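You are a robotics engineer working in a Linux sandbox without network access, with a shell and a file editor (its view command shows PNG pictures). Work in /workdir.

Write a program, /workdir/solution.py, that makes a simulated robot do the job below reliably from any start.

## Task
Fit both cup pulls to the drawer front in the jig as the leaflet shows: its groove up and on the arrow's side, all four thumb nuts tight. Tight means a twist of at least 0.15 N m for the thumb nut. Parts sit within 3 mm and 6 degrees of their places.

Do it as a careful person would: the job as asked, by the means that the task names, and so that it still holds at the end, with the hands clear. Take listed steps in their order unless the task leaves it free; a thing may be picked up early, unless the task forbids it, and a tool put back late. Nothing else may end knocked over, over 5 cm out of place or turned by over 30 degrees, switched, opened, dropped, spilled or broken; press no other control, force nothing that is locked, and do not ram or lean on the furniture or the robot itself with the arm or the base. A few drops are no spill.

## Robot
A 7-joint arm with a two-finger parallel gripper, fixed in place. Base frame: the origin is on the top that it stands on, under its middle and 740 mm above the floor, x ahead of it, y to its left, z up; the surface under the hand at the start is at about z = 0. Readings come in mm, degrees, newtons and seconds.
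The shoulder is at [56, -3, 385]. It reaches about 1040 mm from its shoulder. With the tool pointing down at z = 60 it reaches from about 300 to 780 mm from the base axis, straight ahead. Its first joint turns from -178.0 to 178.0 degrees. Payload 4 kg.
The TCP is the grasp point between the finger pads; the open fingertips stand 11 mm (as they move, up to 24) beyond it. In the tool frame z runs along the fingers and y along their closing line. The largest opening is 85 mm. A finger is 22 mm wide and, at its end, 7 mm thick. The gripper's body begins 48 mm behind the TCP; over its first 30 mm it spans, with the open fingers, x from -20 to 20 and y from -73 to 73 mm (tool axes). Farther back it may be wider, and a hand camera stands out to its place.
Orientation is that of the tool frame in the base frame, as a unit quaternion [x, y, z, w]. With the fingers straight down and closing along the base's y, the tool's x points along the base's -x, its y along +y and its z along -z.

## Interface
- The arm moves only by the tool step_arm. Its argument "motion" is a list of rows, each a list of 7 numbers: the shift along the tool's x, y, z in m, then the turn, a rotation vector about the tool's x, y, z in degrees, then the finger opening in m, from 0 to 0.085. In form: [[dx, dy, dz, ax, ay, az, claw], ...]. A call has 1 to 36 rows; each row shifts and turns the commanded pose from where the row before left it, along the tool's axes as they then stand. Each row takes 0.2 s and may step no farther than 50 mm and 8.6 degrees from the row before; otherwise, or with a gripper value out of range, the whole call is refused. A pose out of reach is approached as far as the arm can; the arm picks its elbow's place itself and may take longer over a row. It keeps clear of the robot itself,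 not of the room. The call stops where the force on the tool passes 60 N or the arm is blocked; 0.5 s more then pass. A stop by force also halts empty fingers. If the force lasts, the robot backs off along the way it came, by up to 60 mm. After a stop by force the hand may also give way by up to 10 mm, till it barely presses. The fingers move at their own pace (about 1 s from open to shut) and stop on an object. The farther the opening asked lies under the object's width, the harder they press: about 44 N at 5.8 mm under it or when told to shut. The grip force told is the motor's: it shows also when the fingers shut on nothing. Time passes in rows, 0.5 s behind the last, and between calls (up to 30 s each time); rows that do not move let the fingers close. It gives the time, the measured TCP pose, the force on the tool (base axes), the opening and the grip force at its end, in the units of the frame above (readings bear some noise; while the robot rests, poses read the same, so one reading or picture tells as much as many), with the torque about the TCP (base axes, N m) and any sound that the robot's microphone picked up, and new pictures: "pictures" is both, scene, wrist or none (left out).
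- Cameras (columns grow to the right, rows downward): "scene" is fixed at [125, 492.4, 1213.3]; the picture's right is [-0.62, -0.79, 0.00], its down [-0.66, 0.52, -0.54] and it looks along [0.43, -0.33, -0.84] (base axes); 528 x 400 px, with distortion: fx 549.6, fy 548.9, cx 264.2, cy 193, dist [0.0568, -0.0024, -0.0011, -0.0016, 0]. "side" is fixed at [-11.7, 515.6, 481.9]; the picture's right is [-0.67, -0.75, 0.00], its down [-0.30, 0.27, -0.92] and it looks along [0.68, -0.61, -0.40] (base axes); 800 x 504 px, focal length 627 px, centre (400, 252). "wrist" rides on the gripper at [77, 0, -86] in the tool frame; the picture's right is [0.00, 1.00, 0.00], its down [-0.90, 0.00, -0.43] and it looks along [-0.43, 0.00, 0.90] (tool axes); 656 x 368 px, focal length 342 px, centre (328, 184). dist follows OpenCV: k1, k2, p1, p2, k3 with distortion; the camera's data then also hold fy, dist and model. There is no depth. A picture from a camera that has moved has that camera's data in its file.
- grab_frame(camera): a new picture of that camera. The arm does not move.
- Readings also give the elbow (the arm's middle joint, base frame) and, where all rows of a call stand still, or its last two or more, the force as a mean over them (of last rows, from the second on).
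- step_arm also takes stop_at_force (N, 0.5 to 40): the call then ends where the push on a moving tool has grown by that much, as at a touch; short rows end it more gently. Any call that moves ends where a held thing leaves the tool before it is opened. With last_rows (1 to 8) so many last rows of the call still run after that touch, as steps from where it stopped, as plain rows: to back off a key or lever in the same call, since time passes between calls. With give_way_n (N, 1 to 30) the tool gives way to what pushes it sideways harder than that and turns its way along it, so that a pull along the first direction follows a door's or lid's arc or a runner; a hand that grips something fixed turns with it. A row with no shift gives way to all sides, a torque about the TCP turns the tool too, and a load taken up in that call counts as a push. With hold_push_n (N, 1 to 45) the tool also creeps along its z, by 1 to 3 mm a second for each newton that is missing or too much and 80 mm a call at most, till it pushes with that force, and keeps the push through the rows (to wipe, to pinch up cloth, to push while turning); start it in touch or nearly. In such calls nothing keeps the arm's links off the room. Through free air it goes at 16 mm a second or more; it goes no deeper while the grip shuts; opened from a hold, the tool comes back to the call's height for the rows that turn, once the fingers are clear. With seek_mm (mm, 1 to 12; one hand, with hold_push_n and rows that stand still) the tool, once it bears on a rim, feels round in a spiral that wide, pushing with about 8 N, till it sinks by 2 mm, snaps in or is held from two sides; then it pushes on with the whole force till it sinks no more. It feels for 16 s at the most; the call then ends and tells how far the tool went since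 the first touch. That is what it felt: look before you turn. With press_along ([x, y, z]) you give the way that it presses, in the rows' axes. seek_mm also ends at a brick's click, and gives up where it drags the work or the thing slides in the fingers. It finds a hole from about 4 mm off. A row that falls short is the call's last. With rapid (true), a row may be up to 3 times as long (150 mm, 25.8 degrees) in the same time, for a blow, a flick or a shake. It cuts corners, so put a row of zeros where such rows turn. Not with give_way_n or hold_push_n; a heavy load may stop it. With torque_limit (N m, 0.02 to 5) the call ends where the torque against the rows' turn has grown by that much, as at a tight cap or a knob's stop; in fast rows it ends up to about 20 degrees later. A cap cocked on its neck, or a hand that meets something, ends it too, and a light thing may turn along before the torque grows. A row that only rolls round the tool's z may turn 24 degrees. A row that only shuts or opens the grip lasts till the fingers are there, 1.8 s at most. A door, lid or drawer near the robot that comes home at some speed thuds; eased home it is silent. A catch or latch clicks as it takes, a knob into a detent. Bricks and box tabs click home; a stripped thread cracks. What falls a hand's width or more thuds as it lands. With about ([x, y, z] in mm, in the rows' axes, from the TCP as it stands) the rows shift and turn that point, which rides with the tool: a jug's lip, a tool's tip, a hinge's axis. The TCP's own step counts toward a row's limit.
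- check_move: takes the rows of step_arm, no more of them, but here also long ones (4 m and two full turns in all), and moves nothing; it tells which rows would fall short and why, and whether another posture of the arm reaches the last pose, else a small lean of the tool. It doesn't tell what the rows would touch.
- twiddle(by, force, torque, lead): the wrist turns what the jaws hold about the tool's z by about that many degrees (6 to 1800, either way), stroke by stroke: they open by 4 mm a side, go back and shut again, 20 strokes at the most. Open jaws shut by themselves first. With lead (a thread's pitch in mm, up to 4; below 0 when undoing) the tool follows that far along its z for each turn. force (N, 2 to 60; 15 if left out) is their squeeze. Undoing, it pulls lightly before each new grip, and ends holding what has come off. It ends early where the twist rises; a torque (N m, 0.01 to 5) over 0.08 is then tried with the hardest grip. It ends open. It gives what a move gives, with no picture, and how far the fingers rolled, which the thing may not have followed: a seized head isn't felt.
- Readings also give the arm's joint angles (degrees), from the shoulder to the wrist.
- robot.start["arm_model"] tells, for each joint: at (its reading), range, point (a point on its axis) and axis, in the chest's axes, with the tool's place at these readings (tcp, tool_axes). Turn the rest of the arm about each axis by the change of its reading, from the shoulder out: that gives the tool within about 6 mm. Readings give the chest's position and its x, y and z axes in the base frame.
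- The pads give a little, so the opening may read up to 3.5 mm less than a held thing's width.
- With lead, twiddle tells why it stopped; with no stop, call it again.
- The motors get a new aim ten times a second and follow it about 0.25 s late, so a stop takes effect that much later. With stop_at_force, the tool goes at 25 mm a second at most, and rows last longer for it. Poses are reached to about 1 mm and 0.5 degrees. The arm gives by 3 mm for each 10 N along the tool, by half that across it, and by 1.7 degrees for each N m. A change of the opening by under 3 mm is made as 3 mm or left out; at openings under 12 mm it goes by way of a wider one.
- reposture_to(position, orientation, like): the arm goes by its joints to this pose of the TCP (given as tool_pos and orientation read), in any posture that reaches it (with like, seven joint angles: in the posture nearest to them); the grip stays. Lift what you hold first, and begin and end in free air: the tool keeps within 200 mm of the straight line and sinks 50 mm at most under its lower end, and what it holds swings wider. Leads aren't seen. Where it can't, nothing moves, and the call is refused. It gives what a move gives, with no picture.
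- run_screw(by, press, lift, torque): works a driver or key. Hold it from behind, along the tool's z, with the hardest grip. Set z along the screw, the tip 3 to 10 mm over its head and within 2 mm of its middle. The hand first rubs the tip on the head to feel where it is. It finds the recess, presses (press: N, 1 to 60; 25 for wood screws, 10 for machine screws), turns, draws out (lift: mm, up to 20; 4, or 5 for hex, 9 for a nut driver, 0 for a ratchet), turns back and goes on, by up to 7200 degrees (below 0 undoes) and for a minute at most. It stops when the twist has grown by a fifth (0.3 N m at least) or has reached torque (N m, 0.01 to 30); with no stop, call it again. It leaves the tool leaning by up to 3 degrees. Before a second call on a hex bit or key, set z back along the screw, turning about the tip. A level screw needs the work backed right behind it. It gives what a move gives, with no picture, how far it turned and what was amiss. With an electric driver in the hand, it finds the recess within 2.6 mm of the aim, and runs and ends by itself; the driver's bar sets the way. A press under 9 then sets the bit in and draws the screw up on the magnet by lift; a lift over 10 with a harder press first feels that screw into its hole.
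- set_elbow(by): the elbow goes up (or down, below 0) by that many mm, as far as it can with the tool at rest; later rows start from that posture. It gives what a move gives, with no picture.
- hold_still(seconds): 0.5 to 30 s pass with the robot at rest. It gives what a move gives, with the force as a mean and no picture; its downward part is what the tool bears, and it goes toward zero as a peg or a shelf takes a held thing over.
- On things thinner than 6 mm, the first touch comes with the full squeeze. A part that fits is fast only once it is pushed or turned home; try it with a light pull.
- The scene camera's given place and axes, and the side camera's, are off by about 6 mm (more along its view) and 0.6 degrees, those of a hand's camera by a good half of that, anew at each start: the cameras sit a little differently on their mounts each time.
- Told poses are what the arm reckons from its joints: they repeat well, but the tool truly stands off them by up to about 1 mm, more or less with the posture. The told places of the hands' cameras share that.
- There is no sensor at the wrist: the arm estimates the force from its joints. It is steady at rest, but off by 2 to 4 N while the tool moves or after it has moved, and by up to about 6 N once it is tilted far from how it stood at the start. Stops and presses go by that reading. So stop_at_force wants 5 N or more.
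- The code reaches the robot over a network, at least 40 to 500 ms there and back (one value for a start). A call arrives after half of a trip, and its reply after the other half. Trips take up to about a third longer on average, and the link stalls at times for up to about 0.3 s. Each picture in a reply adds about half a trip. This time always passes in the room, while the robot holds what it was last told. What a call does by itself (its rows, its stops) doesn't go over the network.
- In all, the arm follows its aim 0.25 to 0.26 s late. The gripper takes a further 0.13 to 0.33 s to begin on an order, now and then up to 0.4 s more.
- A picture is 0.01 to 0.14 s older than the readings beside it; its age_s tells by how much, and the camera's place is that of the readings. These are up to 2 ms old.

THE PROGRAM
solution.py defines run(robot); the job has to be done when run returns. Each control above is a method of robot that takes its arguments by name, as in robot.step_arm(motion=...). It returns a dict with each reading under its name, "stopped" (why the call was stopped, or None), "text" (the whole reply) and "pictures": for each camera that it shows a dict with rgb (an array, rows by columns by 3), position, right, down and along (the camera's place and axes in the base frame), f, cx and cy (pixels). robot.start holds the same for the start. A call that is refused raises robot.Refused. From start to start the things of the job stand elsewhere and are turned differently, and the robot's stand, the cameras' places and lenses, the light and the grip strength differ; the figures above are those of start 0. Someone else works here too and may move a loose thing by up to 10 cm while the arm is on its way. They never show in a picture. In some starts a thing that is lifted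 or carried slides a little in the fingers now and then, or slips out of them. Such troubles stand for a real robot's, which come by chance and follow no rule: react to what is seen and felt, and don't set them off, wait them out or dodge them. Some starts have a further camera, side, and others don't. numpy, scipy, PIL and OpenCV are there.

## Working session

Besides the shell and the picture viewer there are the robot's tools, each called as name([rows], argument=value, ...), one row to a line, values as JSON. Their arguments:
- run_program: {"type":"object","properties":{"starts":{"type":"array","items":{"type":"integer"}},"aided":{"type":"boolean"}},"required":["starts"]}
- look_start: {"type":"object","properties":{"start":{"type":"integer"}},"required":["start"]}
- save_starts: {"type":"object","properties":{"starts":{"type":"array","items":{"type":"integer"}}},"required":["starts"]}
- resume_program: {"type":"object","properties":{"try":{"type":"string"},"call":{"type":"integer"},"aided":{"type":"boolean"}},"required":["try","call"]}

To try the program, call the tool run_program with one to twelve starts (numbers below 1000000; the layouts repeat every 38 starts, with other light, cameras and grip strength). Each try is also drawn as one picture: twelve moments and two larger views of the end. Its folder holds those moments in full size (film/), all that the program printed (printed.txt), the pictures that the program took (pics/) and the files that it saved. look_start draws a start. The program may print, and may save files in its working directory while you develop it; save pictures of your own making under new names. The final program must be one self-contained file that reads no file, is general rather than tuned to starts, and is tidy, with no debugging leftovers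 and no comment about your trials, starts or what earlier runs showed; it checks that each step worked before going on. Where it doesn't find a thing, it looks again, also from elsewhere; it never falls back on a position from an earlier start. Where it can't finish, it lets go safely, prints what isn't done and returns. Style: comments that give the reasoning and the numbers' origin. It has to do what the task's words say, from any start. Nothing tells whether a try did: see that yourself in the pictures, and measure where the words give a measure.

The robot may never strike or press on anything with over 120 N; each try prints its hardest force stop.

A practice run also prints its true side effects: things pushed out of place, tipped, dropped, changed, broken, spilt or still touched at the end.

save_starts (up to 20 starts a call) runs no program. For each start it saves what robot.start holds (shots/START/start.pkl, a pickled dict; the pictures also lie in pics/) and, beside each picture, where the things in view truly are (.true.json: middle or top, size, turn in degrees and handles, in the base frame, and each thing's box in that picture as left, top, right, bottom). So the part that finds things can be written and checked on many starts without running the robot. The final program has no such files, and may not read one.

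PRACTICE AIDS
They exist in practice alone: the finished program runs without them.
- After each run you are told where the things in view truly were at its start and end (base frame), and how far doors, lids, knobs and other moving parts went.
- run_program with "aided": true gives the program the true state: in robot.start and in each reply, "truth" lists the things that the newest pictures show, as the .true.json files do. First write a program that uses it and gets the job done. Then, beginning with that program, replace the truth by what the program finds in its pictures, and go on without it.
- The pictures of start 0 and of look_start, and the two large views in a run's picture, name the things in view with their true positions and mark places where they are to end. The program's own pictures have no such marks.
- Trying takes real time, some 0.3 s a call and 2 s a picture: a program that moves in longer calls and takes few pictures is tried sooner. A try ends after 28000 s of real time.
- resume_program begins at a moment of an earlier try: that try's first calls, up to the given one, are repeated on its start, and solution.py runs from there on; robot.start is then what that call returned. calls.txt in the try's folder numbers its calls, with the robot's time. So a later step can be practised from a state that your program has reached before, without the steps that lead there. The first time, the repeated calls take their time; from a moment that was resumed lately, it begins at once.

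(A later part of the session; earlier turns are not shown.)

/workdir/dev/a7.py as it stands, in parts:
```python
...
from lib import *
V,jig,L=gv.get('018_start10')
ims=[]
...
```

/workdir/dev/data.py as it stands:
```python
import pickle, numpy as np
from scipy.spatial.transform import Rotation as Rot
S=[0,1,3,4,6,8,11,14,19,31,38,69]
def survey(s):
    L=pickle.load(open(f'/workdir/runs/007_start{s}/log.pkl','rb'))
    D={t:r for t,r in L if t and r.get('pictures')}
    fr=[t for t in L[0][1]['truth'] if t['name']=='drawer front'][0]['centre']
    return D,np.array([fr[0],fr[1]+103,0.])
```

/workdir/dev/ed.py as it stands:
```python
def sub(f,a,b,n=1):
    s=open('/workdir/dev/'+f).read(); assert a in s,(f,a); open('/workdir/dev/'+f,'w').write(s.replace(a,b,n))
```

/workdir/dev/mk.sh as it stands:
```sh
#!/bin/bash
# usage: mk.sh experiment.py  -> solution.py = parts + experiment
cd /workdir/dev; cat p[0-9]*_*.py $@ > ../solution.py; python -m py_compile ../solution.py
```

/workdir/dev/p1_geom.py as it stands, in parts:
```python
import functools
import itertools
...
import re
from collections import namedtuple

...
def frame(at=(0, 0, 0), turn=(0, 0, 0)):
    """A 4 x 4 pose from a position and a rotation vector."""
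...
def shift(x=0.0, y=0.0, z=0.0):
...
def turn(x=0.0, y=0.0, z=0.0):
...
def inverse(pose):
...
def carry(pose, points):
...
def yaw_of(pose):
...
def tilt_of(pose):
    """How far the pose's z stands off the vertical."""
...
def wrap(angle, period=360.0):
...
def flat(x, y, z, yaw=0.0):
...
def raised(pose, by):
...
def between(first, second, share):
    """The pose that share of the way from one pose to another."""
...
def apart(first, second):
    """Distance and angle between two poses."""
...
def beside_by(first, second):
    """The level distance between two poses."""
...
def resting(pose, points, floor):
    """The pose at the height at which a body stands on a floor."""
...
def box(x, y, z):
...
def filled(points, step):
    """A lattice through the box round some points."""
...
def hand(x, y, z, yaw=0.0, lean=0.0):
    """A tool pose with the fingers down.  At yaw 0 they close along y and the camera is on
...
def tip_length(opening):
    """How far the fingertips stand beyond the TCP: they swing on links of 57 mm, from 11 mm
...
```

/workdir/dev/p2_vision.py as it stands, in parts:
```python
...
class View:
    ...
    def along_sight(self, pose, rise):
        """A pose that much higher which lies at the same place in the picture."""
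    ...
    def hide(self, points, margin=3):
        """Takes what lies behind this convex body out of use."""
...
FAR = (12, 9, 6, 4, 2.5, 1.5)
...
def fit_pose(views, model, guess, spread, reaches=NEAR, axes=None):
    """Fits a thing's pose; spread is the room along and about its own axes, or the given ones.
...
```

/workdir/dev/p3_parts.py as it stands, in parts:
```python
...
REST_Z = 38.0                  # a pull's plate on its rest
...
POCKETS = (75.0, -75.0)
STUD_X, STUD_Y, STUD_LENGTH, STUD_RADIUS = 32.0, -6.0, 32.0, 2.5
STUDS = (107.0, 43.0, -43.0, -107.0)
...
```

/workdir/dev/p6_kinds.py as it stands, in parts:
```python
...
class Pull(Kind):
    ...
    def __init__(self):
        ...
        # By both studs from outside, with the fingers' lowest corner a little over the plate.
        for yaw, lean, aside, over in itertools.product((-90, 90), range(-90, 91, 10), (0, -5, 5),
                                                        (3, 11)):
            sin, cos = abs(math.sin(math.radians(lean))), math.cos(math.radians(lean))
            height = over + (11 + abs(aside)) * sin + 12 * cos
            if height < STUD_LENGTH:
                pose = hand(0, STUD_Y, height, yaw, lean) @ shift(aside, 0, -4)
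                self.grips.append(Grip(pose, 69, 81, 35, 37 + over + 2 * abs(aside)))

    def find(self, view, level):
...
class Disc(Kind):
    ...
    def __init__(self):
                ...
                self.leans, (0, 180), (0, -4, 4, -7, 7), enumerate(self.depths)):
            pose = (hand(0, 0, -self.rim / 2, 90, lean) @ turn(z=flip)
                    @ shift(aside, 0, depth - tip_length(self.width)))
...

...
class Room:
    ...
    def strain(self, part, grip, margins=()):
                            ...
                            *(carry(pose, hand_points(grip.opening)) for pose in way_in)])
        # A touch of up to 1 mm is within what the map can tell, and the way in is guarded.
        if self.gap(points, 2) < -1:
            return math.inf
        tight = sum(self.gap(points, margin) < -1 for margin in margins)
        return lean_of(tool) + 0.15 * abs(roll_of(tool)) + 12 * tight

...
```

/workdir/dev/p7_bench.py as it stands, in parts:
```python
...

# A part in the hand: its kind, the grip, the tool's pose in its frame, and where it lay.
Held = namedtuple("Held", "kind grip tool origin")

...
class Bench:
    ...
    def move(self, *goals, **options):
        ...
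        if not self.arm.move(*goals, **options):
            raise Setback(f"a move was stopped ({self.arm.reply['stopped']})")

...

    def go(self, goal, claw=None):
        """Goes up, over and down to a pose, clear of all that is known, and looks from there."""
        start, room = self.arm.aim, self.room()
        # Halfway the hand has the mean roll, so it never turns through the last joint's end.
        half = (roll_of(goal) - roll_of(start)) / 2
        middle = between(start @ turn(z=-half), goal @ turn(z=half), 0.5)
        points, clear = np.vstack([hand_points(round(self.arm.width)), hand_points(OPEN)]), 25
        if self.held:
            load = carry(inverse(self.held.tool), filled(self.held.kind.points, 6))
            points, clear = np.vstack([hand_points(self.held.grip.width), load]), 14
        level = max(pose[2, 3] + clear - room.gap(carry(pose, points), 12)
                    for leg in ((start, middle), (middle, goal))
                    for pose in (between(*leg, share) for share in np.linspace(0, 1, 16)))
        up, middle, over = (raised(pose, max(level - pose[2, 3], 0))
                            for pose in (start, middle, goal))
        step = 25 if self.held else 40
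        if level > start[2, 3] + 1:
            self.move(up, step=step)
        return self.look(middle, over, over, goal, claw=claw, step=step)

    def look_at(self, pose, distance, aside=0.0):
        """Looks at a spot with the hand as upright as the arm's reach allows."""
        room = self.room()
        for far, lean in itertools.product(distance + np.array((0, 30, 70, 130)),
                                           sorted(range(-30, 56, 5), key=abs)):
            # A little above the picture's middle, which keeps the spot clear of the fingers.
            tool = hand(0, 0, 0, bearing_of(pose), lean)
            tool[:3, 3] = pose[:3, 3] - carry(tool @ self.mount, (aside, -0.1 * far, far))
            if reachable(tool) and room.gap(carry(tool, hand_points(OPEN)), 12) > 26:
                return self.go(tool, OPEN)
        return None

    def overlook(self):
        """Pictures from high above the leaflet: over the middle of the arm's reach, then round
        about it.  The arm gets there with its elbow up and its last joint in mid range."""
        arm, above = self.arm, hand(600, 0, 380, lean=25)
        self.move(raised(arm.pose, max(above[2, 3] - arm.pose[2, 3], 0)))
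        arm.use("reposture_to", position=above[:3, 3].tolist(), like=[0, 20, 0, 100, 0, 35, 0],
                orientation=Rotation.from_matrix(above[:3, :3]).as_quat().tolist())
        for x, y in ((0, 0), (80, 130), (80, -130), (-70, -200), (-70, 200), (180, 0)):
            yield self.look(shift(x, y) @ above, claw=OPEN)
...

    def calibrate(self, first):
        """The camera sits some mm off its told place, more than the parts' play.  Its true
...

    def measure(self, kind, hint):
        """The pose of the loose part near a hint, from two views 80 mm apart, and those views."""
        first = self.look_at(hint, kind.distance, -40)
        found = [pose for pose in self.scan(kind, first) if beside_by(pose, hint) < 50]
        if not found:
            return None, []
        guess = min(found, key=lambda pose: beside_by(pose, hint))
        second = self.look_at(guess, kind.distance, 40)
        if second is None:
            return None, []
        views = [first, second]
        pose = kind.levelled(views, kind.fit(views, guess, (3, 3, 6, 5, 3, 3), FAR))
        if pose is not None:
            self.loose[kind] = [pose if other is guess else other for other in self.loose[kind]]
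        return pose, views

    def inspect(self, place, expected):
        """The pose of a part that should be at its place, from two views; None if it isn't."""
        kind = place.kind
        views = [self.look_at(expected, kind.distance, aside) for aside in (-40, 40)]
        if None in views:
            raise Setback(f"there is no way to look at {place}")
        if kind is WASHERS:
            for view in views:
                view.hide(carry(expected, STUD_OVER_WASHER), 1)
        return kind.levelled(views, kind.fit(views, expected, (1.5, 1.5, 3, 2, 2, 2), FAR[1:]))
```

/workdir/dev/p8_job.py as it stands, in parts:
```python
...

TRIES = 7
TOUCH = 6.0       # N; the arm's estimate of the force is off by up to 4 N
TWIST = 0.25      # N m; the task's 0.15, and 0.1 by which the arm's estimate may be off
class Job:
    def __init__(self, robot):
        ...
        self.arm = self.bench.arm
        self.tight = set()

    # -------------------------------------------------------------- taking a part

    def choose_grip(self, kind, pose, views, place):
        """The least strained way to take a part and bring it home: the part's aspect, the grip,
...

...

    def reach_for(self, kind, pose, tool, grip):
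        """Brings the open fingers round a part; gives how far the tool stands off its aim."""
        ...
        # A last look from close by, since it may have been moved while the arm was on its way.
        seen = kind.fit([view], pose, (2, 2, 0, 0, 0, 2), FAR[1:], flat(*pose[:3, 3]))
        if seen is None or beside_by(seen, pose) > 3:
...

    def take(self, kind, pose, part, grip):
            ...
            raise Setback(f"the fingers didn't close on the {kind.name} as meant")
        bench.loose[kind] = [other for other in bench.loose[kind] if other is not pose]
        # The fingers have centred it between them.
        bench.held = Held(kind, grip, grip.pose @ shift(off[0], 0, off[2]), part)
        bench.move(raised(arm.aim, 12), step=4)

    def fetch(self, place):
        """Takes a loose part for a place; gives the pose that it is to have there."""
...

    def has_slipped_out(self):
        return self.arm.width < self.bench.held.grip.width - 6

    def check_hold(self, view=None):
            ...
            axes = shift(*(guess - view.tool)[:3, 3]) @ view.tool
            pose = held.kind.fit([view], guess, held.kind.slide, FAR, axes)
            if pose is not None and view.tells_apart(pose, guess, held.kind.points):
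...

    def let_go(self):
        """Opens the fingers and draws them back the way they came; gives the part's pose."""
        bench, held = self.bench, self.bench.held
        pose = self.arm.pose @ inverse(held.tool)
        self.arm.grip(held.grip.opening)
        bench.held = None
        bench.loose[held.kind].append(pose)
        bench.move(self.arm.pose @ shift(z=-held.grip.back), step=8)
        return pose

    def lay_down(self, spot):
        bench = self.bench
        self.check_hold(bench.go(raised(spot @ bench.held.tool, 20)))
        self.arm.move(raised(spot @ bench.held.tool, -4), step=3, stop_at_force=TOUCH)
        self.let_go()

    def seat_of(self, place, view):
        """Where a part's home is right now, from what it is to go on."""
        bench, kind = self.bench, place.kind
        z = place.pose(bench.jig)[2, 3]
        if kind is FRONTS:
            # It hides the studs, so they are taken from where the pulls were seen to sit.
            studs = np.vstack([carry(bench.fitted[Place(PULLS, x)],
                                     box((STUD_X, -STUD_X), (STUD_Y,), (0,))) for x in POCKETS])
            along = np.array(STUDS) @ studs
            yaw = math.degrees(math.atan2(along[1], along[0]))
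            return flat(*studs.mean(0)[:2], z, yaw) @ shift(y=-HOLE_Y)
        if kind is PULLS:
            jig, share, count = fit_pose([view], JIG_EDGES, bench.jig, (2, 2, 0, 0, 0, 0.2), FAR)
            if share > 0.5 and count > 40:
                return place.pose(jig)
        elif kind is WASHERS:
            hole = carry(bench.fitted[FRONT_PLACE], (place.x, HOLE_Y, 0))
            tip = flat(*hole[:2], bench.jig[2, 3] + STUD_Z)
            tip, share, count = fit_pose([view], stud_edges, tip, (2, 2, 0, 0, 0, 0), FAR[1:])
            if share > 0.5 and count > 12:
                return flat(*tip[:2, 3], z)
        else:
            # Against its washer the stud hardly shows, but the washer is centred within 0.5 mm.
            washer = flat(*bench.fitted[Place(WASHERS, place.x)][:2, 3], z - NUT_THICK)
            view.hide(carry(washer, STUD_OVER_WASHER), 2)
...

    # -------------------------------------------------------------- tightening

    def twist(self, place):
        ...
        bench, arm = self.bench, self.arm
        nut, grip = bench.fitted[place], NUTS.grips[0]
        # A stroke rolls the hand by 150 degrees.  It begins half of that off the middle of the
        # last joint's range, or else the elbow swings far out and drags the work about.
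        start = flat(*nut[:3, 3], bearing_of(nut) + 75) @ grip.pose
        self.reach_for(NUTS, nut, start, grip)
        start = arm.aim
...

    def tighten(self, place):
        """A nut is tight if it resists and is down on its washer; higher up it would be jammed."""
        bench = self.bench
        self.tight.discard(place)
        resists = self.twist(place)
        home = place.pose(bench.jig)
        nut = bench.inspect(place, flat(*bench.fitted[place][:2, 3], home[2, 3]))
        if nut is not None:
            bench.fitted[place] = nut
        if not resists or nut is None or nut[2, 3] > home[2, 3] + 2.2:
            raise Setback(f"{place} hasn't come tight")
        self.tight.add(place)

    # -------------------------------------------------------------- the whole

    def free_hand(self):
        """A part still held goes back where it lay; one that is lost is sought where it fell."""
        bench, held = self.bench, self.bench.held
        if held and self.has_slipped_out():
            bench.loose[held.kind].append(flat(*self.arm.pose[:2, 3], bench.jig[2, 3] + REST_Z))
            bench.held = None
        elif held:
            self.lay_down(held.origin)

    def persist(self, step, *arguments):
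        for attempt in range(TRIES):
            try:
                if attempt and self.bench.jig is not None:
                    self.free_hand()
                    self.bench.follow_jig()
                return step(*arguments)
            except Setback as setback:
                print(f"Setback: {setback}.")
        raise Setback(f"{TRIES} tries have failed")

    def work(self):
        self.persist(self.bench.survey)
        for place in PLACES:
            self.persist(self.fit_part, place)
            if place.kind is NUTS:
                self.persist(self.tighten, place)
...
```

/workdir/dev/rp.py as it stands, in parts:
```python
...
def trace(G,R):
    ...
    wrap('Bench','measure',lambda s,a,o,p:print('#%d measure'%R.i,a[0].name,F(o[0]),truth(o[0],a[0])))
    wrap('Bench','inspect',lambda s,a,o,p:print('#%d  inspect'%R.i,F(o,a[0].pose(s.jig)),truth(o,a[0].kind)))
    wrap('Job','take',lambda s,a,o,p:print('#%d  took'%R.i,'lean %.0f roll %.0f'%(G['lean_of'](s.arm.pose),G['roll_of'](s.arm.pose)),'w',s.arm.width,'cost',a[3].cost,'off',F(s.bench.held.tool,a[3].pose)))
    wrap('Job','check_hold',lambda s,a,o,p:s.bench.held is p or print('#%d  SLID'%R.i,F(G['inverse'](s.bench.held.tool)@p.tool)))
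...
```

```bash
cd /workdir/dev; python - <<'EOF'
from ed import sub
sub('p6_kinds.py','hand(0, 0, -self.rim / 2, 90, lean)','hand(0, 0, -self.rim / 2, -90, lean)')
s=open('p7_bench.py').read()
s=s.replace('''# A part in the hand: its kind, the grip, the tool's pose in its frame, and where it lay.
Held = namedtuple("Held", "kind grip tool origin")''','''# A part in the hand: its kind, the grip, and the tool's pose in its frame.
Held = namedtuple("Held", "kind grip tool")''')
s=s.replace('''raise Setback(f"a move was stopped ({self.arm.reply['stopped']})")''','''raise Setback(f"a move fell short ({self.arm.reply['stopped'] or 'out of reach'})")''')
a=s.index('    def go(self'); b=s.index('    def calibrate(')
s=s[:a]+'''    def go(self, goal, claw=None):
        """Goes to a pose, no higher than clears all that is known, and looks from there."""
        arm, room = self.arm, self.room()
        # An elbow that has swung far out stays there, and the last joint then runs out of range.
        if abs(arm.reply["joint angles"][2]) > 50:
            arm.move(raised(arm.pose, 130), step=25)
            arm.straighten(arm.pose)
        # Halfway the hand has the mean roll, so it never turns through the last joint's end.
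        half = (roll_of(goal) - roll_of(arm.aim)) / 2
        middle = between(arm.aim @ turn(z=half), goal @ turn(z=-half), 0.5)
        distance, angle = apart(arm.aim, middle)
        shares = np.linspace(0, 1, 2 + int(max(distance / 22, angle / 7)))
        way = [*(between(arm.aim, middle, share) for share in shares[:-1]),
               *(between(middle, goal, share) for share in shares)]
        points, clear = np.vstack([hand_points(round(arm.width)), hand_points(OPEN)]), 25
        if self.held:
            load = carry(inverse(self.held.tool), filled(self.held.kind.points, 6))
            points, clear = np.vstack([hand_points(self.held.grip.width), load]), 14
        least = np.array([pose[2, 3] + clear - room.gap(carry(pose, points), 14) for pose in way])
        least[[0, -1]] = np.maximum(least[[0, -1]], (arm.aim[2, 3], goal[2, 3]))
        # It climbs and sinks by 45 degrees at most, since the arm cuts sharper corners.
        along = np.array([beside_by(pose, goal) for pose in way])
        heights = np.max(least - np.abs(along - along[:, None]), 1)
        heights = np.maximum(heights, min(arm.aim[2, 3], goal[2, 3]))
        way = [raised(pose, z - pose[2, 3]) for pose, z in zip(way, heights)]
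        if heights[0] > arm.aim[2, 3] + 1:
            self.move(way[0], step=25)
        return self.look(*way[1:], way[-1], goal, claw=claw, step=32)

    def viewpoints(self, pose, distance, asides):
        """Tool poses within reach that look at a spot, each with a cost: the hand should be
        upright, at that distance, and as far aside as first asked."""
        for further, lean, (rank, aside) in itertools.product((0, 30, 70, 130), range(-30, 56, 5),
                                                              enumerate(asides)):
            far, tool = distance + further, hand(0, 0, 0, bearing_of(pose), lean)
            # A little above the picture's middle, which keeps the spot clear of the fingers.
            spot = carry(tool @ self.mount, (aside * far, -0.1 * far, far))
            tool = shift(*pose[:3, 3] - spot) @ tool
            if reachable(tool):
                yield abs(lean) + further + 20 * rank, tool

    def look_from(self, viewpoints):
        room = self.room()
        for _, tool in sorted(viewpoints, key=lambda viewpoint: viewpoint[0]):
            if room.gap(carry(tool, hand_points(OPEN)), 14) > 26:
                return self.go(tool, OPEN)
        return None

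    def look_at(self, pose, distance):
        return self.look_from(self.viewpoints(pose, distance, [0]))

    def look_closely(self, part, distance, earlier):
        """Looks at a part past all that may hide it, and 36 degrees off the earlier views."""
        room, viewpoints = self.room(without=part), []
        for cost, tool in self.viewpoints(part, distance, (-0.35, 0.35, 0)):
            eye = (tool @ self.mount)[:3, 3]
            for view in earlier:
                parallax = np.linalg.norm(eye - view.camera[:3, 3]) / distance
                cost += 2 * max(36 - math.degrees(parallax), 0)
            viewpoints.append((cost + 150 * max(room.hidden(part, eye) - 0.25, 0), tool))
        return self.look_from(viewpoints)

    def overlook(self):
        """Pictures from high above the leaflet: over the middle of the arm's reach, then round
        about it."""
        above = hand(600, 0, 380, lean=25)
        self.move(raised(self.arm.pose, max(above[2, 3] - self.arm.pose[2, 3], 0)))
        self.arm.straighten(above)
        for x, y in ((0, 0), (80, 130), (80, -130), (-70, -200), (-70, 200), (180, 0)):
            yield self.look(shift(x, y) @ above, claw=OPEN)

    def find_jig(self):
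        for view in self.overlook():
            self.jig = find_jig(view)
            if self.jig is not None:
                return view
        raise Setback("the jig isn't to be seen")

    def follow_jig(self):
        """The jig stands loose.  If it has been shifted, all that is in it has gone along."""
        front = self.fitted.get(FRONT_PLACE)
        old, edges = (self.jig, JIG_EDGES) if front is None else (front, front_edges)

        def guesses():
            yield old
            for view in self.overlook():
                for pose in [find_jig(view)] if front is None else find_front(view, [FRONT_Z]):
                    if pose is not None:
                        yield (shift(*(pose - old)[:2, 3]) @ old
                               @ turn(z=wrap(yaw_of(pose) - yaw_of(old), 180)))

        for guess in guesses():
            views = [view for x in (-100, 100) if (view := self.look_at(guess @ shift(x), 230))]
            for view, (place, pose) in itertools.product(views, self.fitted.items()):
                if front is None or isinstance(place.kind, Disc):
                    view.hide(carry(guess @ inverse(old) @ pose, place.kind.points), 1)
            new, share, _ = fit_pose(views, edges, guess, (4, 4, 0, 0, 0, 1.5), FAR)
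            if share > 0.55:
                if beside_by(new, old) > 2 or apart(new, old)[1] > 1:
                    change = new @ inverse(old)
                    self.jig = change @ self.jig
                    self.fitted = {place: change @ pose for place, pose in self.fitted.items()}
                return

'''+s[b:]
a=s.index('    def measure(')
s=s[:a]+'''    def measure(self, kind, hint):
        """The pose of the loose part near a hint, and the two views that it was fitted to.  If
        a pair of views doesn't show it, a further one is taken from elsewhere."""
        views, guesses = [], [hint, raised(hint, -5)]
        for farther in (1.0, 1.0, 1.2, 0.9):
            view = self.look_closely(hint, farther * kind.distance, views)
            if view is None:
                break
            views.append(view)
            near = [pose for pose in self.scan(kind, view) if beside_by(pose, hint) < 40]
            if near:
                # One view tells the line of sight well, but hardly the height.
                hint = min(near, key=lambda pose: beside_by(pose, hint))
                guesses += [view.along_sight(hint, rise) for rise in (0, -6, 6, -12, 12)]
            if len(views) > 1:
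                pose = kind.fit(views[-2:], guesses, (3, 3, 4, 5, 5, 3), FAR[1:], sure=0.55)
                if pose is not None:
                    self.forget(kind, pose)
                    self.loose[kind].append(pose)
                    return pose, views[-2:]
        self.forget(kind, hint)
        return None, []

    def forget(self, kind, pose):
        self.loose[kind] = [other for other in self.loose[kind] if beside_by(other, pose) > 12]

    def sits(self, place, pose, views):
        """Whether a part is at its place.  A pull's play is so small that it is compared with
        the jig's blocks in the same pictures."""
        jig = self.jig
        if place.kind is PULLS and beside_by(pose, place.pose(jig)) < 8:
            for view in views:
                view.hide(carry(pose, PULL), 1)
            jig = fit_pose(views, JIG_EDGES, jig, (1, 1, 1, 0.2, 0.2, 0.3))[0]
        off = inverse(place.pose(jig)) @ pose
        misses = (abs(off[0, 3]), abs(off[1, 3]), off[2, 3], tilt_of(off), abs(yaw_of(off)))
        return off[2, 3] > -5 and all(np.less(misses, place.kind.play))

    def doubt(self, place):
        """Has a fitted part measured anew."""
        if place in self.fitted:
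            self.loose[place.kind].append(self.fitted.pop(place))
'''
open('p7_bench.py','w').write(s)

s=open('p8_job.py').read()
s=s.replace('''TRIES = 7
''','''TRIES = 6         # at each step
MOVES = 5         # of a part in one try: a nut that lies upside down needs three
''')
a=s.index('    def choose_grip('); b=s.index('    def reach_for(')
s=s[:a]+s[b:]
s=s.replace("seen = kind.fit([view], pose, (2, 2, 0, 0, 0, 2)","seen = kind.fit([view], [pose], (2, 2, 0, 0, 0, 2)")
s=s.replace('''        bench.loose[kind] = [other for other in bench.loose[kind] if other is not pose]
''','''        bench.forget(kind, pose)
''').replace("shift(off[0], 0, off[2]), part)","shift(off[0], 0, off[2]))")
a=s.index('    def fetch('); b=s.index('    def has_slipped_out(')
s=s[:a]+s[b:]
s=s.replace("held.kind.fit([view], guess, held","held.kind.fit([view], [guess], held")
a=s.index('    def let_go('); b=s.index('    # -------------------------------------------------------------- tightening')
s=s[:a]+'''    def let_go(self):
        """Opens the fingers and draws them back the way they came."""
        bench, held = self.bench, self.bench.held
        bench.loose[held.kind].append(self.arm.pose @ inverse(held.tool))
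        self.arm.grip(held.grip.opening)
        bench.held = None
        bench.move(self.arm.pose @ shift(z=-held.grip.back), step=8)

    def lower(self, spot):
        """Brings the held part down on the mat."""
        bench = self.bench
        self.check_hold(bench.go(raised(spot @ bench.held.tool, 16)))
        self.arm.move(raised(spot @ bench.held.tool, -6), step=3, stop_at_force=TOUCH)

    def seat_of(self, place, view):
        """Where a part's home is, from what it is to go on.  That was measured before; a fit
        from right above it is finer, if the held part doesn't hide too much."""
        bench, kind = self.bench, place.kind
        z = place.pose(bench.jig)[2, 3]
        if kind is PULLS:
            jig, share, _ = fit_pose([view], JIG_EDGES, bench.jig, (2, 2, 0, 0, 0, 0.2), FAR)
            return place.pose(jig if share > 0.6 else bench.jig)
        if kind is FRONTS:
            studs = np.vstack([carry(bench.fitted[Place(PULLS, x)],
                                     box((STUD_X, -STUD_X), (STUD_Y,), (0,))) for x in POCKETS])
            along = np.array(STUDS) @ studs
            yaw = math.degrees(math.atan2(along[1], along[0]))
            return flat(*studs.mean(0)[:2], z, yaw) @ shift(y=-HOLE_Y)
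        if kind is WASHERS:
            hole = carry(bench.fitted[FRONT_PLACE], (place.x, HOLE_Y, 0))
            mark, edges = flat(*hole[:2], bench.jig[2, 3] + STUD_Z), stud_edges
        else:
            # Against its washer the stud hardly shows, but the washer is centred within 0.5 mm.
            washer = bench.fitted[Place(WASHERS, place.x)]
            mark, edges = flat(*washer[:2, 3], z - NUT_THICK), washer_edges
            view.hide(carry(mark, STUD_OVER_WASHER), 2)
        seen, share, count = fit_pose([view], edges, mark, (2, 2, 0, 0, 0, 0), FAR[1:])
        return flat(*(seen if share > 0.55 and count > 12 else mark)[:2, 3], z)

    def insert(self, place, end):
        """Lowers the held part into its seat, and feels for the way in if it catches."""
        bench, arm, kind = self.bench, self.arm, place.kind
        caught = kind.lead_in - kind.short
        for _ in range(3):
            # High enough for the camera to see the seat past the part.
            view = bench.go(raised(end @ bench.held.tool, caught + 25))
            self.check_hold(view)
            seat = raised(self.seat_of(place, view), kind.short)
            end = min(kind.aspects(seat), key=lambda aspect: apart(aspect, end)[1])
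            tool = end @ bench.held.tool
            if not arm.settle(raised(tool, caught + 4)):
                raise Setback(f"the way to {place} is barred")
            arm.move(raised(tool, -kind.press), step=2, stop_at_force=TOUCH)
            self.check_hold()
            # It may catch at the stud's tip and again further down.
            before = math.inf
            while 1.8 < (high := arm.pose[2, 3] - tool[2, 3]) < before - 2:
                before = high
                arm.move(still=2, hold_push_n=TOUCH, seek_mm=3,
                         press_along=(-arm.pose[2, :3]).tolist())
                self.check_hold()
            if high < kind.entered:
                return
            bench.move(raised(arm.pose, 10), step=4)
        raise Setback(f"{place} doesn't go in")

    def next_move(self, place):
        """The nearest loose part that can be brought on towards a place, and how; None once a
        part is seen to sit there."""
        bench, kind = self.bench, place.kind
        home = place.pose(bench.jig)
        for hint in itertools.islice(bench.hints(kind, home), 16):
            found, views = bench.measure(kind, hint)
            if found is None:
                continue
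            pose = kind.levelled(views, found)
            if bench.sits(place, found, views):
                bench.forget(kind, found)
                bench.fitted[place] = pose
                return None
            room = bench.room(without=found)
            room.add_rails(views, carry(pose, kind.points))
            if way := room.plan(kind, pose, raised(home, kind.short)):
                return pose, *way
        raise Setback(f"no loose {kind.name} can be found and taken")

    def fit_part(self, place):
        for _ in range(MOVES):
            move = self.next_move(place)
            if move is None:
                return
            pose, part, grip, end, last = move
            self.take(place.kind, pose, part, grip)
            if last:
                self.insert(place, end)
            else:
                self.lower(end)
            self.let_go()
        raise Setback(f"{place} doesn't come to sit right")

'''+s[b:]
s=s.replace('''        start = flat(*nut[:3, 3], bearing_of(nut) + 75) @ grip.pose
''','''        start = hand(*carry(nut, grip.pose[:3, 3]), bearing_of(nut) + 75)
''').replace("        nut, grip = bench.fitted[place], NUTS.grips[0]\n","        nut, grip = bench.fitted[place], NUTS.grips[0]\n")
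a=s.index('    def tighten(')
s=s[:a]+'''    def tighten(self, place):
        """A nut is tight if it resists and is down on its washer; higher up it would be jammed."""
        bench = self.bench
        resists = self.twist(place)
        bench.doubt(place)
        self.fit_part(place)
        if not resists or bench.fitted[place][2, 3] > place.pose(bench.jig)[2, 3] + 2.5:
            raise Setback(f"{place} hasn't come tight")
        self.tight.add(place)

    # -------------------------------------------------------------- the whole

    def free_hand(self):
        """A part still held is laid on the mat; one that is lost is sought where it fell."""
        bench, held = self.bench, self.bench.held
        if held and self.has_slipped_out():
            bench.loose[held.kind].append(flat(*self.arm.pose[:2, 3], bench.jig[2, 3] + REST_Z))
            bench.held = None
        elif held:
            room = bench.room()
            ends = [(3 * tilt_of(lying) + apart(end, lying)[1], end)
                    for end, lying in room.spare_poses(held.kind)]
            cost, end = room.best_end(held.grip, ends)
            if cost == math.inf:
                raise Setback(f"there is no room to lay the {held.kind.name} down")
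            self.lower(end)
            self.let_go()
            # A front that didn't go on may have met a pull that is askew, or upset it.
            if held.kind is FRONTS:
                for x in POCKETS:
                    bench.doubt(Place(PULLS, x))

    def steps_left(self):
        """In the leaflet's order.  The later nuts draw the parts together, which may ease the
        earlier ones, so those are tried once more."""
        for place in PLACES:
            if place not in self.bench.fitted:
                yield self.fit_part, place
            if place.kind is NUTS and place not in self.tight:
                yield self.tighten, place
        for place in PLACES[-4:-1]:
            if place not in self.tried_again:
                yield self.try_again, place

    def try_again(self, place):
        self.tight.discard(place)
        self.tried_again.add(place)

    def survey(self):
        for _ in range(TRIES):
            try:
                return self.bench.survey()
            except Setback as setback:
                print(f"Setback: {setback}.")
        raise Setback("the kit isn't to be made out")

    def work(self):
        self.survey()
        failures, upset = Counter(), False
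        while step := next(self.steps_left(), None):
            action, place = step
            try:
                if upset:
                    self.free_hand()
                    self.bench.follow_jig()
                    upset = False
                else:
                    action(place)
            except Setback as setback:
                print(f"Setback: {setback}.")
                failures[step] += 1
                if failures[step] == TRIES:
                    raise Setback(f"{TRIES} tries have failed") from None
                upset = True


def run(robot):
    job = Job(robot)
    try:
        job.work()
        print("Done.")
    except (Setback, robot.Refused) as trouble:
        print(f"Stopped: {trouble}.")
        with contextlib.suppress(Setback, robot.Refused):
            job.free_hand()
        left = Counter(place.kind.name for place in PLACES if place not in job.bench.fitted)
        print("Not done:", *(f"{count} x {name} to fit," for name, count in left.items()),
              f"{len(STUDS) - len(job.tight)} x thumb nut to tighten.")
    job.arm.grip(OPEN if job.bench.held else job.arm.claw)
    job.arm.move(raised(job.arm.pose, max(250 - job.arm.pose[2, 3], 0)))
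'''
s=s.replace("        self.tight = set()\n","        self.tight, self.tried_again = set(), set()\n")
open('p8_job.py','w').write(s)
sub('p1_geom.py','import functools','import contextlib\nimport functools')
sub('p1_geom.py','from collections import namedtuple','from collections import Counter, namedtuple')
s=open('rp.py').read()
a=s.index("    wrap('Bench','inspect'"); b=s.index("    wrap('Job','take'")
s=s[:a]+"""    if hasattr(G['Bench'],'sits'):
        wrap('Bench','sits',lambda s,a,o,p:G['beside_by'](a[1],a[0].pose(s.jig))>20 or print('#%d  sits'%R.i,o,F(a[1],a[0].pose(s.jig))))
        wrap('Room','plan',lambda s,a,o,p:(o and o[3]) or print('#%d  plan'%R.i,o and ('park',F(o[2],s.jig))))
        wrap('Bench','follow_jig',lambda s,a,o,p:print('#%d jig'%R.i,F(s.jig)))
"""+s[b:]
open('rp.py','w').write(s)
EOF
./mk.sh xl.py; ls t1[0-3].py cal.py; cat cal.py; sed -n 1,40p t12.py
```

```text
cal.py
t10.py
t11.py
t12.py
t13.py
from lib import *
from data import *
from t1 import jig_model
import os,pickle
def calib(s):
    D,J=survey(s); tags=['over','c0','c1','c2','c3','near','far']
    V=[View(D[t],margin=8) for t in tags]; M=jig_model()
    def pl(v): return lambda x: inverse(v.tool@frame(x[:3])@NOMINAL_MOUNT@frame(turn=x[3:6]))@flat(*J)@frame(x[6:9],x[9:12])
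    x,sup=fit([(v,M,pl(v)) for v in V],[3,3,5,.5,.5,.5,2,2,2,.03,.03,.5],(14,10,7,5,3,2,1.5))
    return frame(x[:3])@NOMINAL_MOUNT@frame(turn=x[3:6]), flat(*J)@frame(x[6:9],x[9:12])
if not os.path.exists('cal.pkl'): pickle.dump({s:calib(s) for s in S},open('cal.pkl','wb'))
CAL=pickle.load(open('cal.pkl','rb'))
def views(s):
    D,J=survey(s); J=CAL[s][1]
    mat=np.median(colours_at(View(D['over'],CAL[s][0]),carry(J,box(np.linspace(-150,150,12),np.linspace(70,160,8),(9,)))),0)
    return {t:View(r,CAL[s][0],mat.mean()/mat) for t,r in D.items()},J
def measure(name,obs,reach=3):
    """obs: (view,pose,edges); solves in-plane inward offset and z"""
    A=[];b=[]
    for v,pose,e in obs:
        T=inverse(v.camera)@pose
        e,at,n,c=find_edges(v,T,e,reach); k=c>.06; e,at,n=e[k],at[k],n[k]
        if not len(e): continue
        f=lambda d:((v.pixels(carry(T,e[:,:3]+d))-at)*n).sum(1)
        inw=np.column_stack([-e[:,4],e[:,3],0*e[:,0]])
        A.append(np.column_stack([f(inw)-f(0),f(np.array([0,0,1]))-f(0)])); b.append(-f(0))
    A=np.vstack(A);b=np.concatenate(b);w=np.ones(len(b))
    for i in range(10):
        x=np.linalg.solve((A.T*w)@A+np.diag([0,1e-2]),(A.T*w)@b); w=1/(1+((A@x-b)/.5)**2)
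    w1=np.ones(len(b))
    for i in range(10):
        x1=(A[:,0]*w1)@b/((A[:,0]*w1)@A[:,0]); w1=1/(1+((A[:,0]*x1-b)/.5)**2)
    print(name,'inward %.2f dz %.2f'%tuple(x),'| z fixed: %.2f'%x1,'n',len(b),'mad %.2f'%np.median(np.abs(A@x-b)))
from cal import *
def plate(eye):
    e=pull_edges(eye); return e[e[:,6]>0]
rows=[]
for s in S:
    V,J=views(s)
    for y in (65,-50):
        vs=[V['pullL'],V['pullR'],V['pulls']]
        g=J@shift(265,y,38)
        p,sh,c=fit_pose(vs,plate,g,(2,2,1,0,0,1),FAR)
        if sh<.6: continue
        r=[*(inverse(g)@p)[:3,3],sh]
        for st in PULL_STUDS:
            q,sh,c=fit_pose(vs,lambda e:silhouette(st,e,STEEL,1),p,(2,2,2,0,0,0),NEAR); r+=[*(inverse(p)@q)[:3,3]]
        # side offsets
        for sel in (lambda e:e[:,1]>20.9,lambda e:e[:,1]<-20.9,lambda e:e[:,0]>52.9,lambda e:e[:,0]<-52.9):
            d=[]
            for v in vs:
                e=plate(v.eye(p)); e=e[sel(e)]
                e,at,n,c=find_edges(v,inverse(v.camera)@p,e,3)
                d+=list((((v.project(carry(p,e[:,:3]))-at)*n).sum(1)*np.linalg.norm(v.eye(p))/v.focal)[c>.06])
            r.append(np.median(d) if d else np.nan)
        rows.append(r)
rows=np.array(rows); print(len(rows)); print(np.nanmedian(rows,0)); print(np.nanstd(rows,0))
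```

```bash
cd /workdir/dev; cat > b1.py <<'EOF'
from cal import *
import time,gv
for s in S[:int(sys.argv[1])]:
    V,J=views(s); out=[]
    for tag,kind in (('small',NUTS),('nut',NUTS),('over',NUTS),('pulls',PULLS),('pullL',PULLS)):
        t=time.time(); ps=kind.find(V[tag],J[2,3])
        out.append('%s %.1fs '%(tag,time.time()-t)+' '.join('%d,%d,%d/%d'%(*(inverse(J)@p)[:3,3],tilt_of(p)) for p in ps))
    print(s,' | '.join(out))
V,J,L=gv.get('018_start10')
for i in (425,428,430,439):
    print(i,[(p[:3,3].round(1),p[:3,2].round(2),round(tilt_of(p))) for p in NUTS.find(V(i),0)])
EOF
python b1.py 6 &
cat > b2.py <<'EOF'
from lib import *
import pickle,time
def show(name,room,kind,pose,place):
    t=time.time(); w=room.plan(kind,pose,raised(place.pose(room.jig),kind.short))
    print(name,'%.1fs'%(time.time()-t),None if w is None else 'last %s w %d cost %d pick lean %.0f roll %.0f; end %s tilt %.0f lean %.0f roll %.0f'%(w[3],w[1].width,w[1].cost,lean_of(w[0]@w[1].pose),roll_of(w[0]@w[1].pose),w[2][:3,3].round(),tilt_of(w[2]),lean_of(w[2]@w[1].pose),roll_of(w[2]@w[1].pose)))
    return w
if __name__=='__main__':
    jig,rests,loose,pose=pickle.load(open('/tmp/st_018_start0_31.pkl','rb'))
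    room=Room(jig)
    for r in rests: room.add(r,CRADLE)
    show('L0',room,PULLS,pose,PLACES[1])
    show('pull',room,PULLS,rests[0],PLACES[1])
    for roll in (25,113,-90,-126): show('pull roll %d'%roll,room,PULLS,resting(flat(700,70,0,20)@turn(x=roll),PULL,9),PLACES[1])
    room.add(PLACES[2].pose(jig),[FRONT])
    show('washer',room,WASHERS,flat(355,-55,20),PLACES[3])
    show('washer mat',room,WASHERS,flat(355,-55,12),PLACES[3])
    for roll in (0,48,90,180):
        for yaw in (0,90,-90)[:1 if roll in(0,180) else 3]:
            show('nut %d %d'%(roll,yaw),room,NUTS,resting(flat(400,20,0,yaw)@turn(x=roll),NUTS.points,9),PLACES[8])
EOF
python b2.py > /tmp/o.txt; wait; cat /tmp/o.txt
```

```text
0 small 0.5s -295,54,20/11 -235,113,20/10 -235,53,17/9 -295,113,20/10 | nut 0.6s -235,113,21/0 -236,53,11/169 -294,53,22/0 -293,112,23/0 | over 0.5s 162,-301,87/31 -234,116,22/23 -235,56,22/21 | pulls 0.9s 264,66,38/0 290,-35,25/44 | pullL 1.3s 264,66,37/0 291,-36,26/48
1 small 0.5s -296,56,8/172 -295,114,21/9 -252,131,20/11 -235,57,3/172 | nut 0.6s -294,114,22/0 -235,54,21/2 -251,130,22/1 -294,55,22/0 | over 0.6s 199,-372,15/150 -252,131,21/26 -236,53,22/20 | pulls 1.0s 264,-50,39/0 264,64,38/0 | pullL 1.3s 264,-49,39/0 265,64,37/0
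3 small 0.6s -235,116,20/11 -295,55,19/14 -295,115,21/12 -235,56,17/3 | nut 0.6s -234,115,21/0 -235,55,20/2 -295,55,21/1 -293,114,23/0 | over 0.4s 16,-293,15/153 | pulls 0.9s 264,-50,38/0 264,64,37/0 | pullL 1.4s 264,-49,39/1 265,64,38/0
4 small 0.6s -235,115,20/12 -235,55,17/11 -295,54,20/14 -295,113,15/167 | nut 0.6s -236,116,10/166 -235,54,21/1 -294,54,22/0 -294,114,22/0 | over 0.5s 1,15,19/78 | pulls 1.0s 264,-49,39/0 265,65,36/1 | pullL 1.4s 264,-49,38/1 264,65,37/0
6 small 0.6s -236,58,3/172 -243,108,20/13 -296,116,20/12 -297,56,19/14 | nut 0.7s -243,108,21/2 -295,55,22/0 -294,115,23/0 -236,55,12/168 | over 0.4s 214,-295,23/45 | pulls 1.0s 265,-50,37/0 265,64,38/0 | pullL 1.4s 264,-50,38/0 265,64,37/0
8 small 0.6s -235,116,20/15 -295,115,20/9 -296,55,19/14 -236,57,3/173 | nut 0.7s -293,55,22/0 -234,115,21/2 -234,55,21/1 -294,115,22/0 | over 0.9s -235,114,21/21 -235,54,21/17 | pulls 1.1s 264,-49,39/1 264,64,38/0 | pullL 1.5s 264,-49,39/1 265,65,37/0
425 []
428 [(array([556.2, -94.3,  76.9]), array([-0.1,  0. , -1. ]), 174)]
430 [(array([426.3, -56.1,  24.6]), array([-0.7, -0. ,  0.7]), 47)]
439 [(array([425.5, -57.3,  19.7]), array([-0.9, -0.4, -0. ]), 93)]
L0 9.1s None
pull 0.0s last True w 42 cost 0 pick lean 30 roll -6; end [576. -40.  54.] tilt 0 lean 30 roll -4
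pull roll 25 0.0s last True w 42 cost 15 pick lean 25 roll -14; end [576. -40.  54.] tilt 0 lean 0 roll -4
pull roll 113 9.3s None
pull roll -90 2.5s last False w 69 cost 40 pick lean 0 roll 77; end [541.  72.  33.] tilt 90 lean 0 roll -83
pull roll -126 9.6s None
washer 0.1s last True w 18 cost 0 pick lean 0 roll 4; end [758. -47.  77.] tilt 0 lean 0 roll -2
washer mat 0.3s last True w 18 cost 30 pick lean 0 roll 4; end [758. -47.  77.] tilt 0 lean 0 roll -2
nut 0 0 0.1s last True w 22 cost 0 pick lean 0 roll 3; end [694. -47.  91.] tilt 0 lean 0 roll -2
nut 48 0 0.6s last True w 22 cost 10 pick lean 38 roll -88; end [694. -47.  91.] tilt 0 lean 10 roll -2
nut 48 90 0.6s last True w 22 cost 30 pick lean 18 roll 3; end [694. -47.  91.] tilt 0 lean 30 roll -2
nut 48 -90 0.3s last True w 22 cost 30 pick lean 3 roll 3; end [694. -47.  91.] tilt 0 lean 45 roll 86
nut 90 0 1.1s last True w 22 cost 30 pick lean 45 roll 92; end [694. -47.  91.] tilt 0 lean 45 roll -3
nut 90 90 7.9s last False w 22 cost 30 pick lean 0 roll 3; end [761.  71.  23.] tilt 90 lean 0 roll -129
nut 90 -90 8.3s last False w 22 cost 30 pick lean 0 roll 3; end [761.  71.  23.] tilt 90 lean 0 roll 6
nut 180 0 11.7s last False w 22 cost 80 pick lean 45 roll 50; end [541.  72.  22.] tilt 105 lean 30 roll 8
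```

```bash
cd /workdir/dev; python - <<'EOF'
from ed import sub
sub('p6_kinds.py','''        for yaw, lean, aside, over in itertools.product((-90, 90), range(-90, 91, 10), (0, -5, 5),
                                                        (3, 11)):
            sin, cos = abs(math.sin(math.radians(lean))), math.cos(math.radians(lean))
            height = over + (11 + abs(aside)) * sin + 12 * cos
            if height < STUD_LENGTH:
                pose = hand(0, STUD_Y, height, yaw, lean) @ shift(aside, 0, -4)
                self.grips.append(Grip(pose, 69, 81, 35, 37 + over + 2 * abs(aside)))
''','''        for yaw, lean, aside, (over, past, cost) in itertools.product(
                (-90, 90), range(-90, 91, 10), (0, -6, 6), ((3, 12, 40), (3, 4, 50), (12, 8, 55))):
            sin, cos = abs(math.sin(math.radians(lean))), math.cos(math.radians(lean))
            height = over + (11 + abs(aside)) * sin + past * cos
            if height < STUD_LENGTH - 4:
                pose = hand(0, STUD_Y, height, yaw, lean) @ shift(aside, 0, past - tip_length(69))
                self.grips.append(Grip(pose, 69, 81, 35, cost + 2 * abs(aside)))
''')
EOF
python a6.py; python b2.py | head -6
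```

```text
69 50 lean 34 gap -3.0 [ 959.11 -116.96   34.98] [11.   34.5  16.27]
69 62 lean 34 gap -2.2 [ 958.39 -116.82   35.72] [11.   34.5  16.27]
69 40 lean 44 gap -12.3 [ 958.47 -116.53   25.69] [ 3.67 34.5  16.27]
69 50 lean 44 gap -1.4 [ 958.07 -116.78   36.53] [11.   34.5  16.27]
69 55 lean 44 gap -5.7 [ 959.43 -116.94   32.28] [ 0.   34.5  16.27]
69 52 lean 44 gap -12.3 [ 958.47 -116.53   25.69] [ 3.67 34.5  16.27]
69 62 lean 44 gap -1.4 [ 958.07 -116.78   36.53] [11.   34.5  16.27]
69 52 lean 44 gap -11.6 [ 959.16 -116.7    26.39] [-7.33 34.5  16.27]
69 62 lean 44 gap -0.7 [ 958.76 -116.95   37.23] [-0.   34.5  16.27]
L0 2.9s last False w 69 cost 62 pick lean 44 roll 8; end [651.  71.  31.] tilt 48 lean 42 roll -37
pull 0.0s last True w 42 cost 0 pick lean 30 roll -6; end [576. -40.  54.] tilt 0 lean 30 roll -4
pull roll 25 0.0s last True w 42 cost 15 pick lean 25 roll -14; end [576. -40.  54.] tilt 0 lean 0 roll -4
pull roll 113 3.0s last False w 69 cost 50 pick lean 23 roll 75; end [651.  71.  31.] tilt 48 lean 42 roll -38
pull roll -90 3.3s last False w 69 cost 40 pick lean 0 roll 77; end [651.  71.  33.] tilt 90 lean 0 roll -39
pull roll -126 2.9s last False w 69 cost 50 pick lean 36 roll 78; end [651.  71.  33.] tilt 90 lean 0 roll -39
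```

```bash
cd /workdir/dev; python - <<'EOF'
from ed import sub
sub('p6_kinds.py','''        # A touch of up to 1 mm is within what the map can tell, and the way in is guarded.
        if self.gap(points, 2) < -1:
            return math.inf
        tight = sum(self.gap(points, margin) < -1 for margin in margins)
''','''        # A touch of about 1 mm is within what the map can tell, and the way in is guarded.
        if self.gap(points, 0) < -1.5:
            return math.inf
        tight = 5 * (self.gap(points, 2) < -0.7) + sum(self.gap(points, m) < -1 for m in margins)
''')
EOF
cat > x7.py <<'EOF'

def run(robot):
    job = Job(robot); b = job.bench; arm = job.arm
    job.survey(); J = b.jig
    spots = []
    def pick(kind, grips):
        for hint in b.hints(kind, J @ shift(-400, 0)):
            pose, views = b.measure(kind, hint)
            if pose is None: continue
            room = b.room(without=pose); room.add_rails(views, carry(pose, kind.points))
            pose = kind.levelled(views, pose)
            c, part, g = min(((g.cost + room.strain(p, g, (4,)), p, g) for g in grips for p in kind.aspects(pose)), key=lambda t: t[0])
            if c < math.inf:
                job.take(kind, pose, part, g); return g
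    def drop(tool, kind):
        b.go(tool); arm.grip(60); b.held = None; arm.move(still=3); b.move(raised(arm.aim, 40))
    try:
        g45 = [g for g in NUTS.grips if abs(lean_of(g.pose) - 45) < 1 and g.cost <= 60 and g.pose[2, 0] < 0]
        for (x, lean, z) in ((170, 85, 70), (90, 75, 60), (20, 45, 45), (-50, 50, 70)):
            try:
                g = pick(NUTS, g45)
                drop(hand(*carry(J, (x - 20, 100, z)), 0, lean), NUTS)
            except Setback as e: print(e); job.free_hand()
        for (x, y, lean, z) in ((-110, 120, 0, 70), (-100, 45, 20, 90), (-180, 20, 30, 110), (-240, 50, 0, 70)):
            try:
                b.loose[WASHERS] = [p for p in b.loose[WASHERS] if p[2, 3] > 15]
                pick(WASHERS, WASHERS.grips)
                drop(hand(*carry(J, (x, y, z)), 0, lean), WASHERS)
            except Setback as e: print(e); job.free_hand()
    except Exception as e: print('E', repr(e))
    seen = []
    for spot in (*ALONG_MAT, *ROUND_ABOUT[5:]):
        b.look_at(J @ shift(*spot), 270)
        for t in arm.reply['truth']:
            if ('nut' in t['name'] or 'washer' in t['name']) and all(np.linalg.norm(np.subtract(t['centre'], s['centre'])) > 3 for s in seen): seen.append(t)
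    for t in seen:
        print(t['name'][:1], *map(int, t['centre']), t['tilt'], end='; ')
        vs = []
        for k in range(3):
            v = b.look_closely(flat(*t['centre']), 190, vs)
            if v: vs.append(v)
EOF
./mk.sh x7.py xl.py
```

```text
(no output)
```

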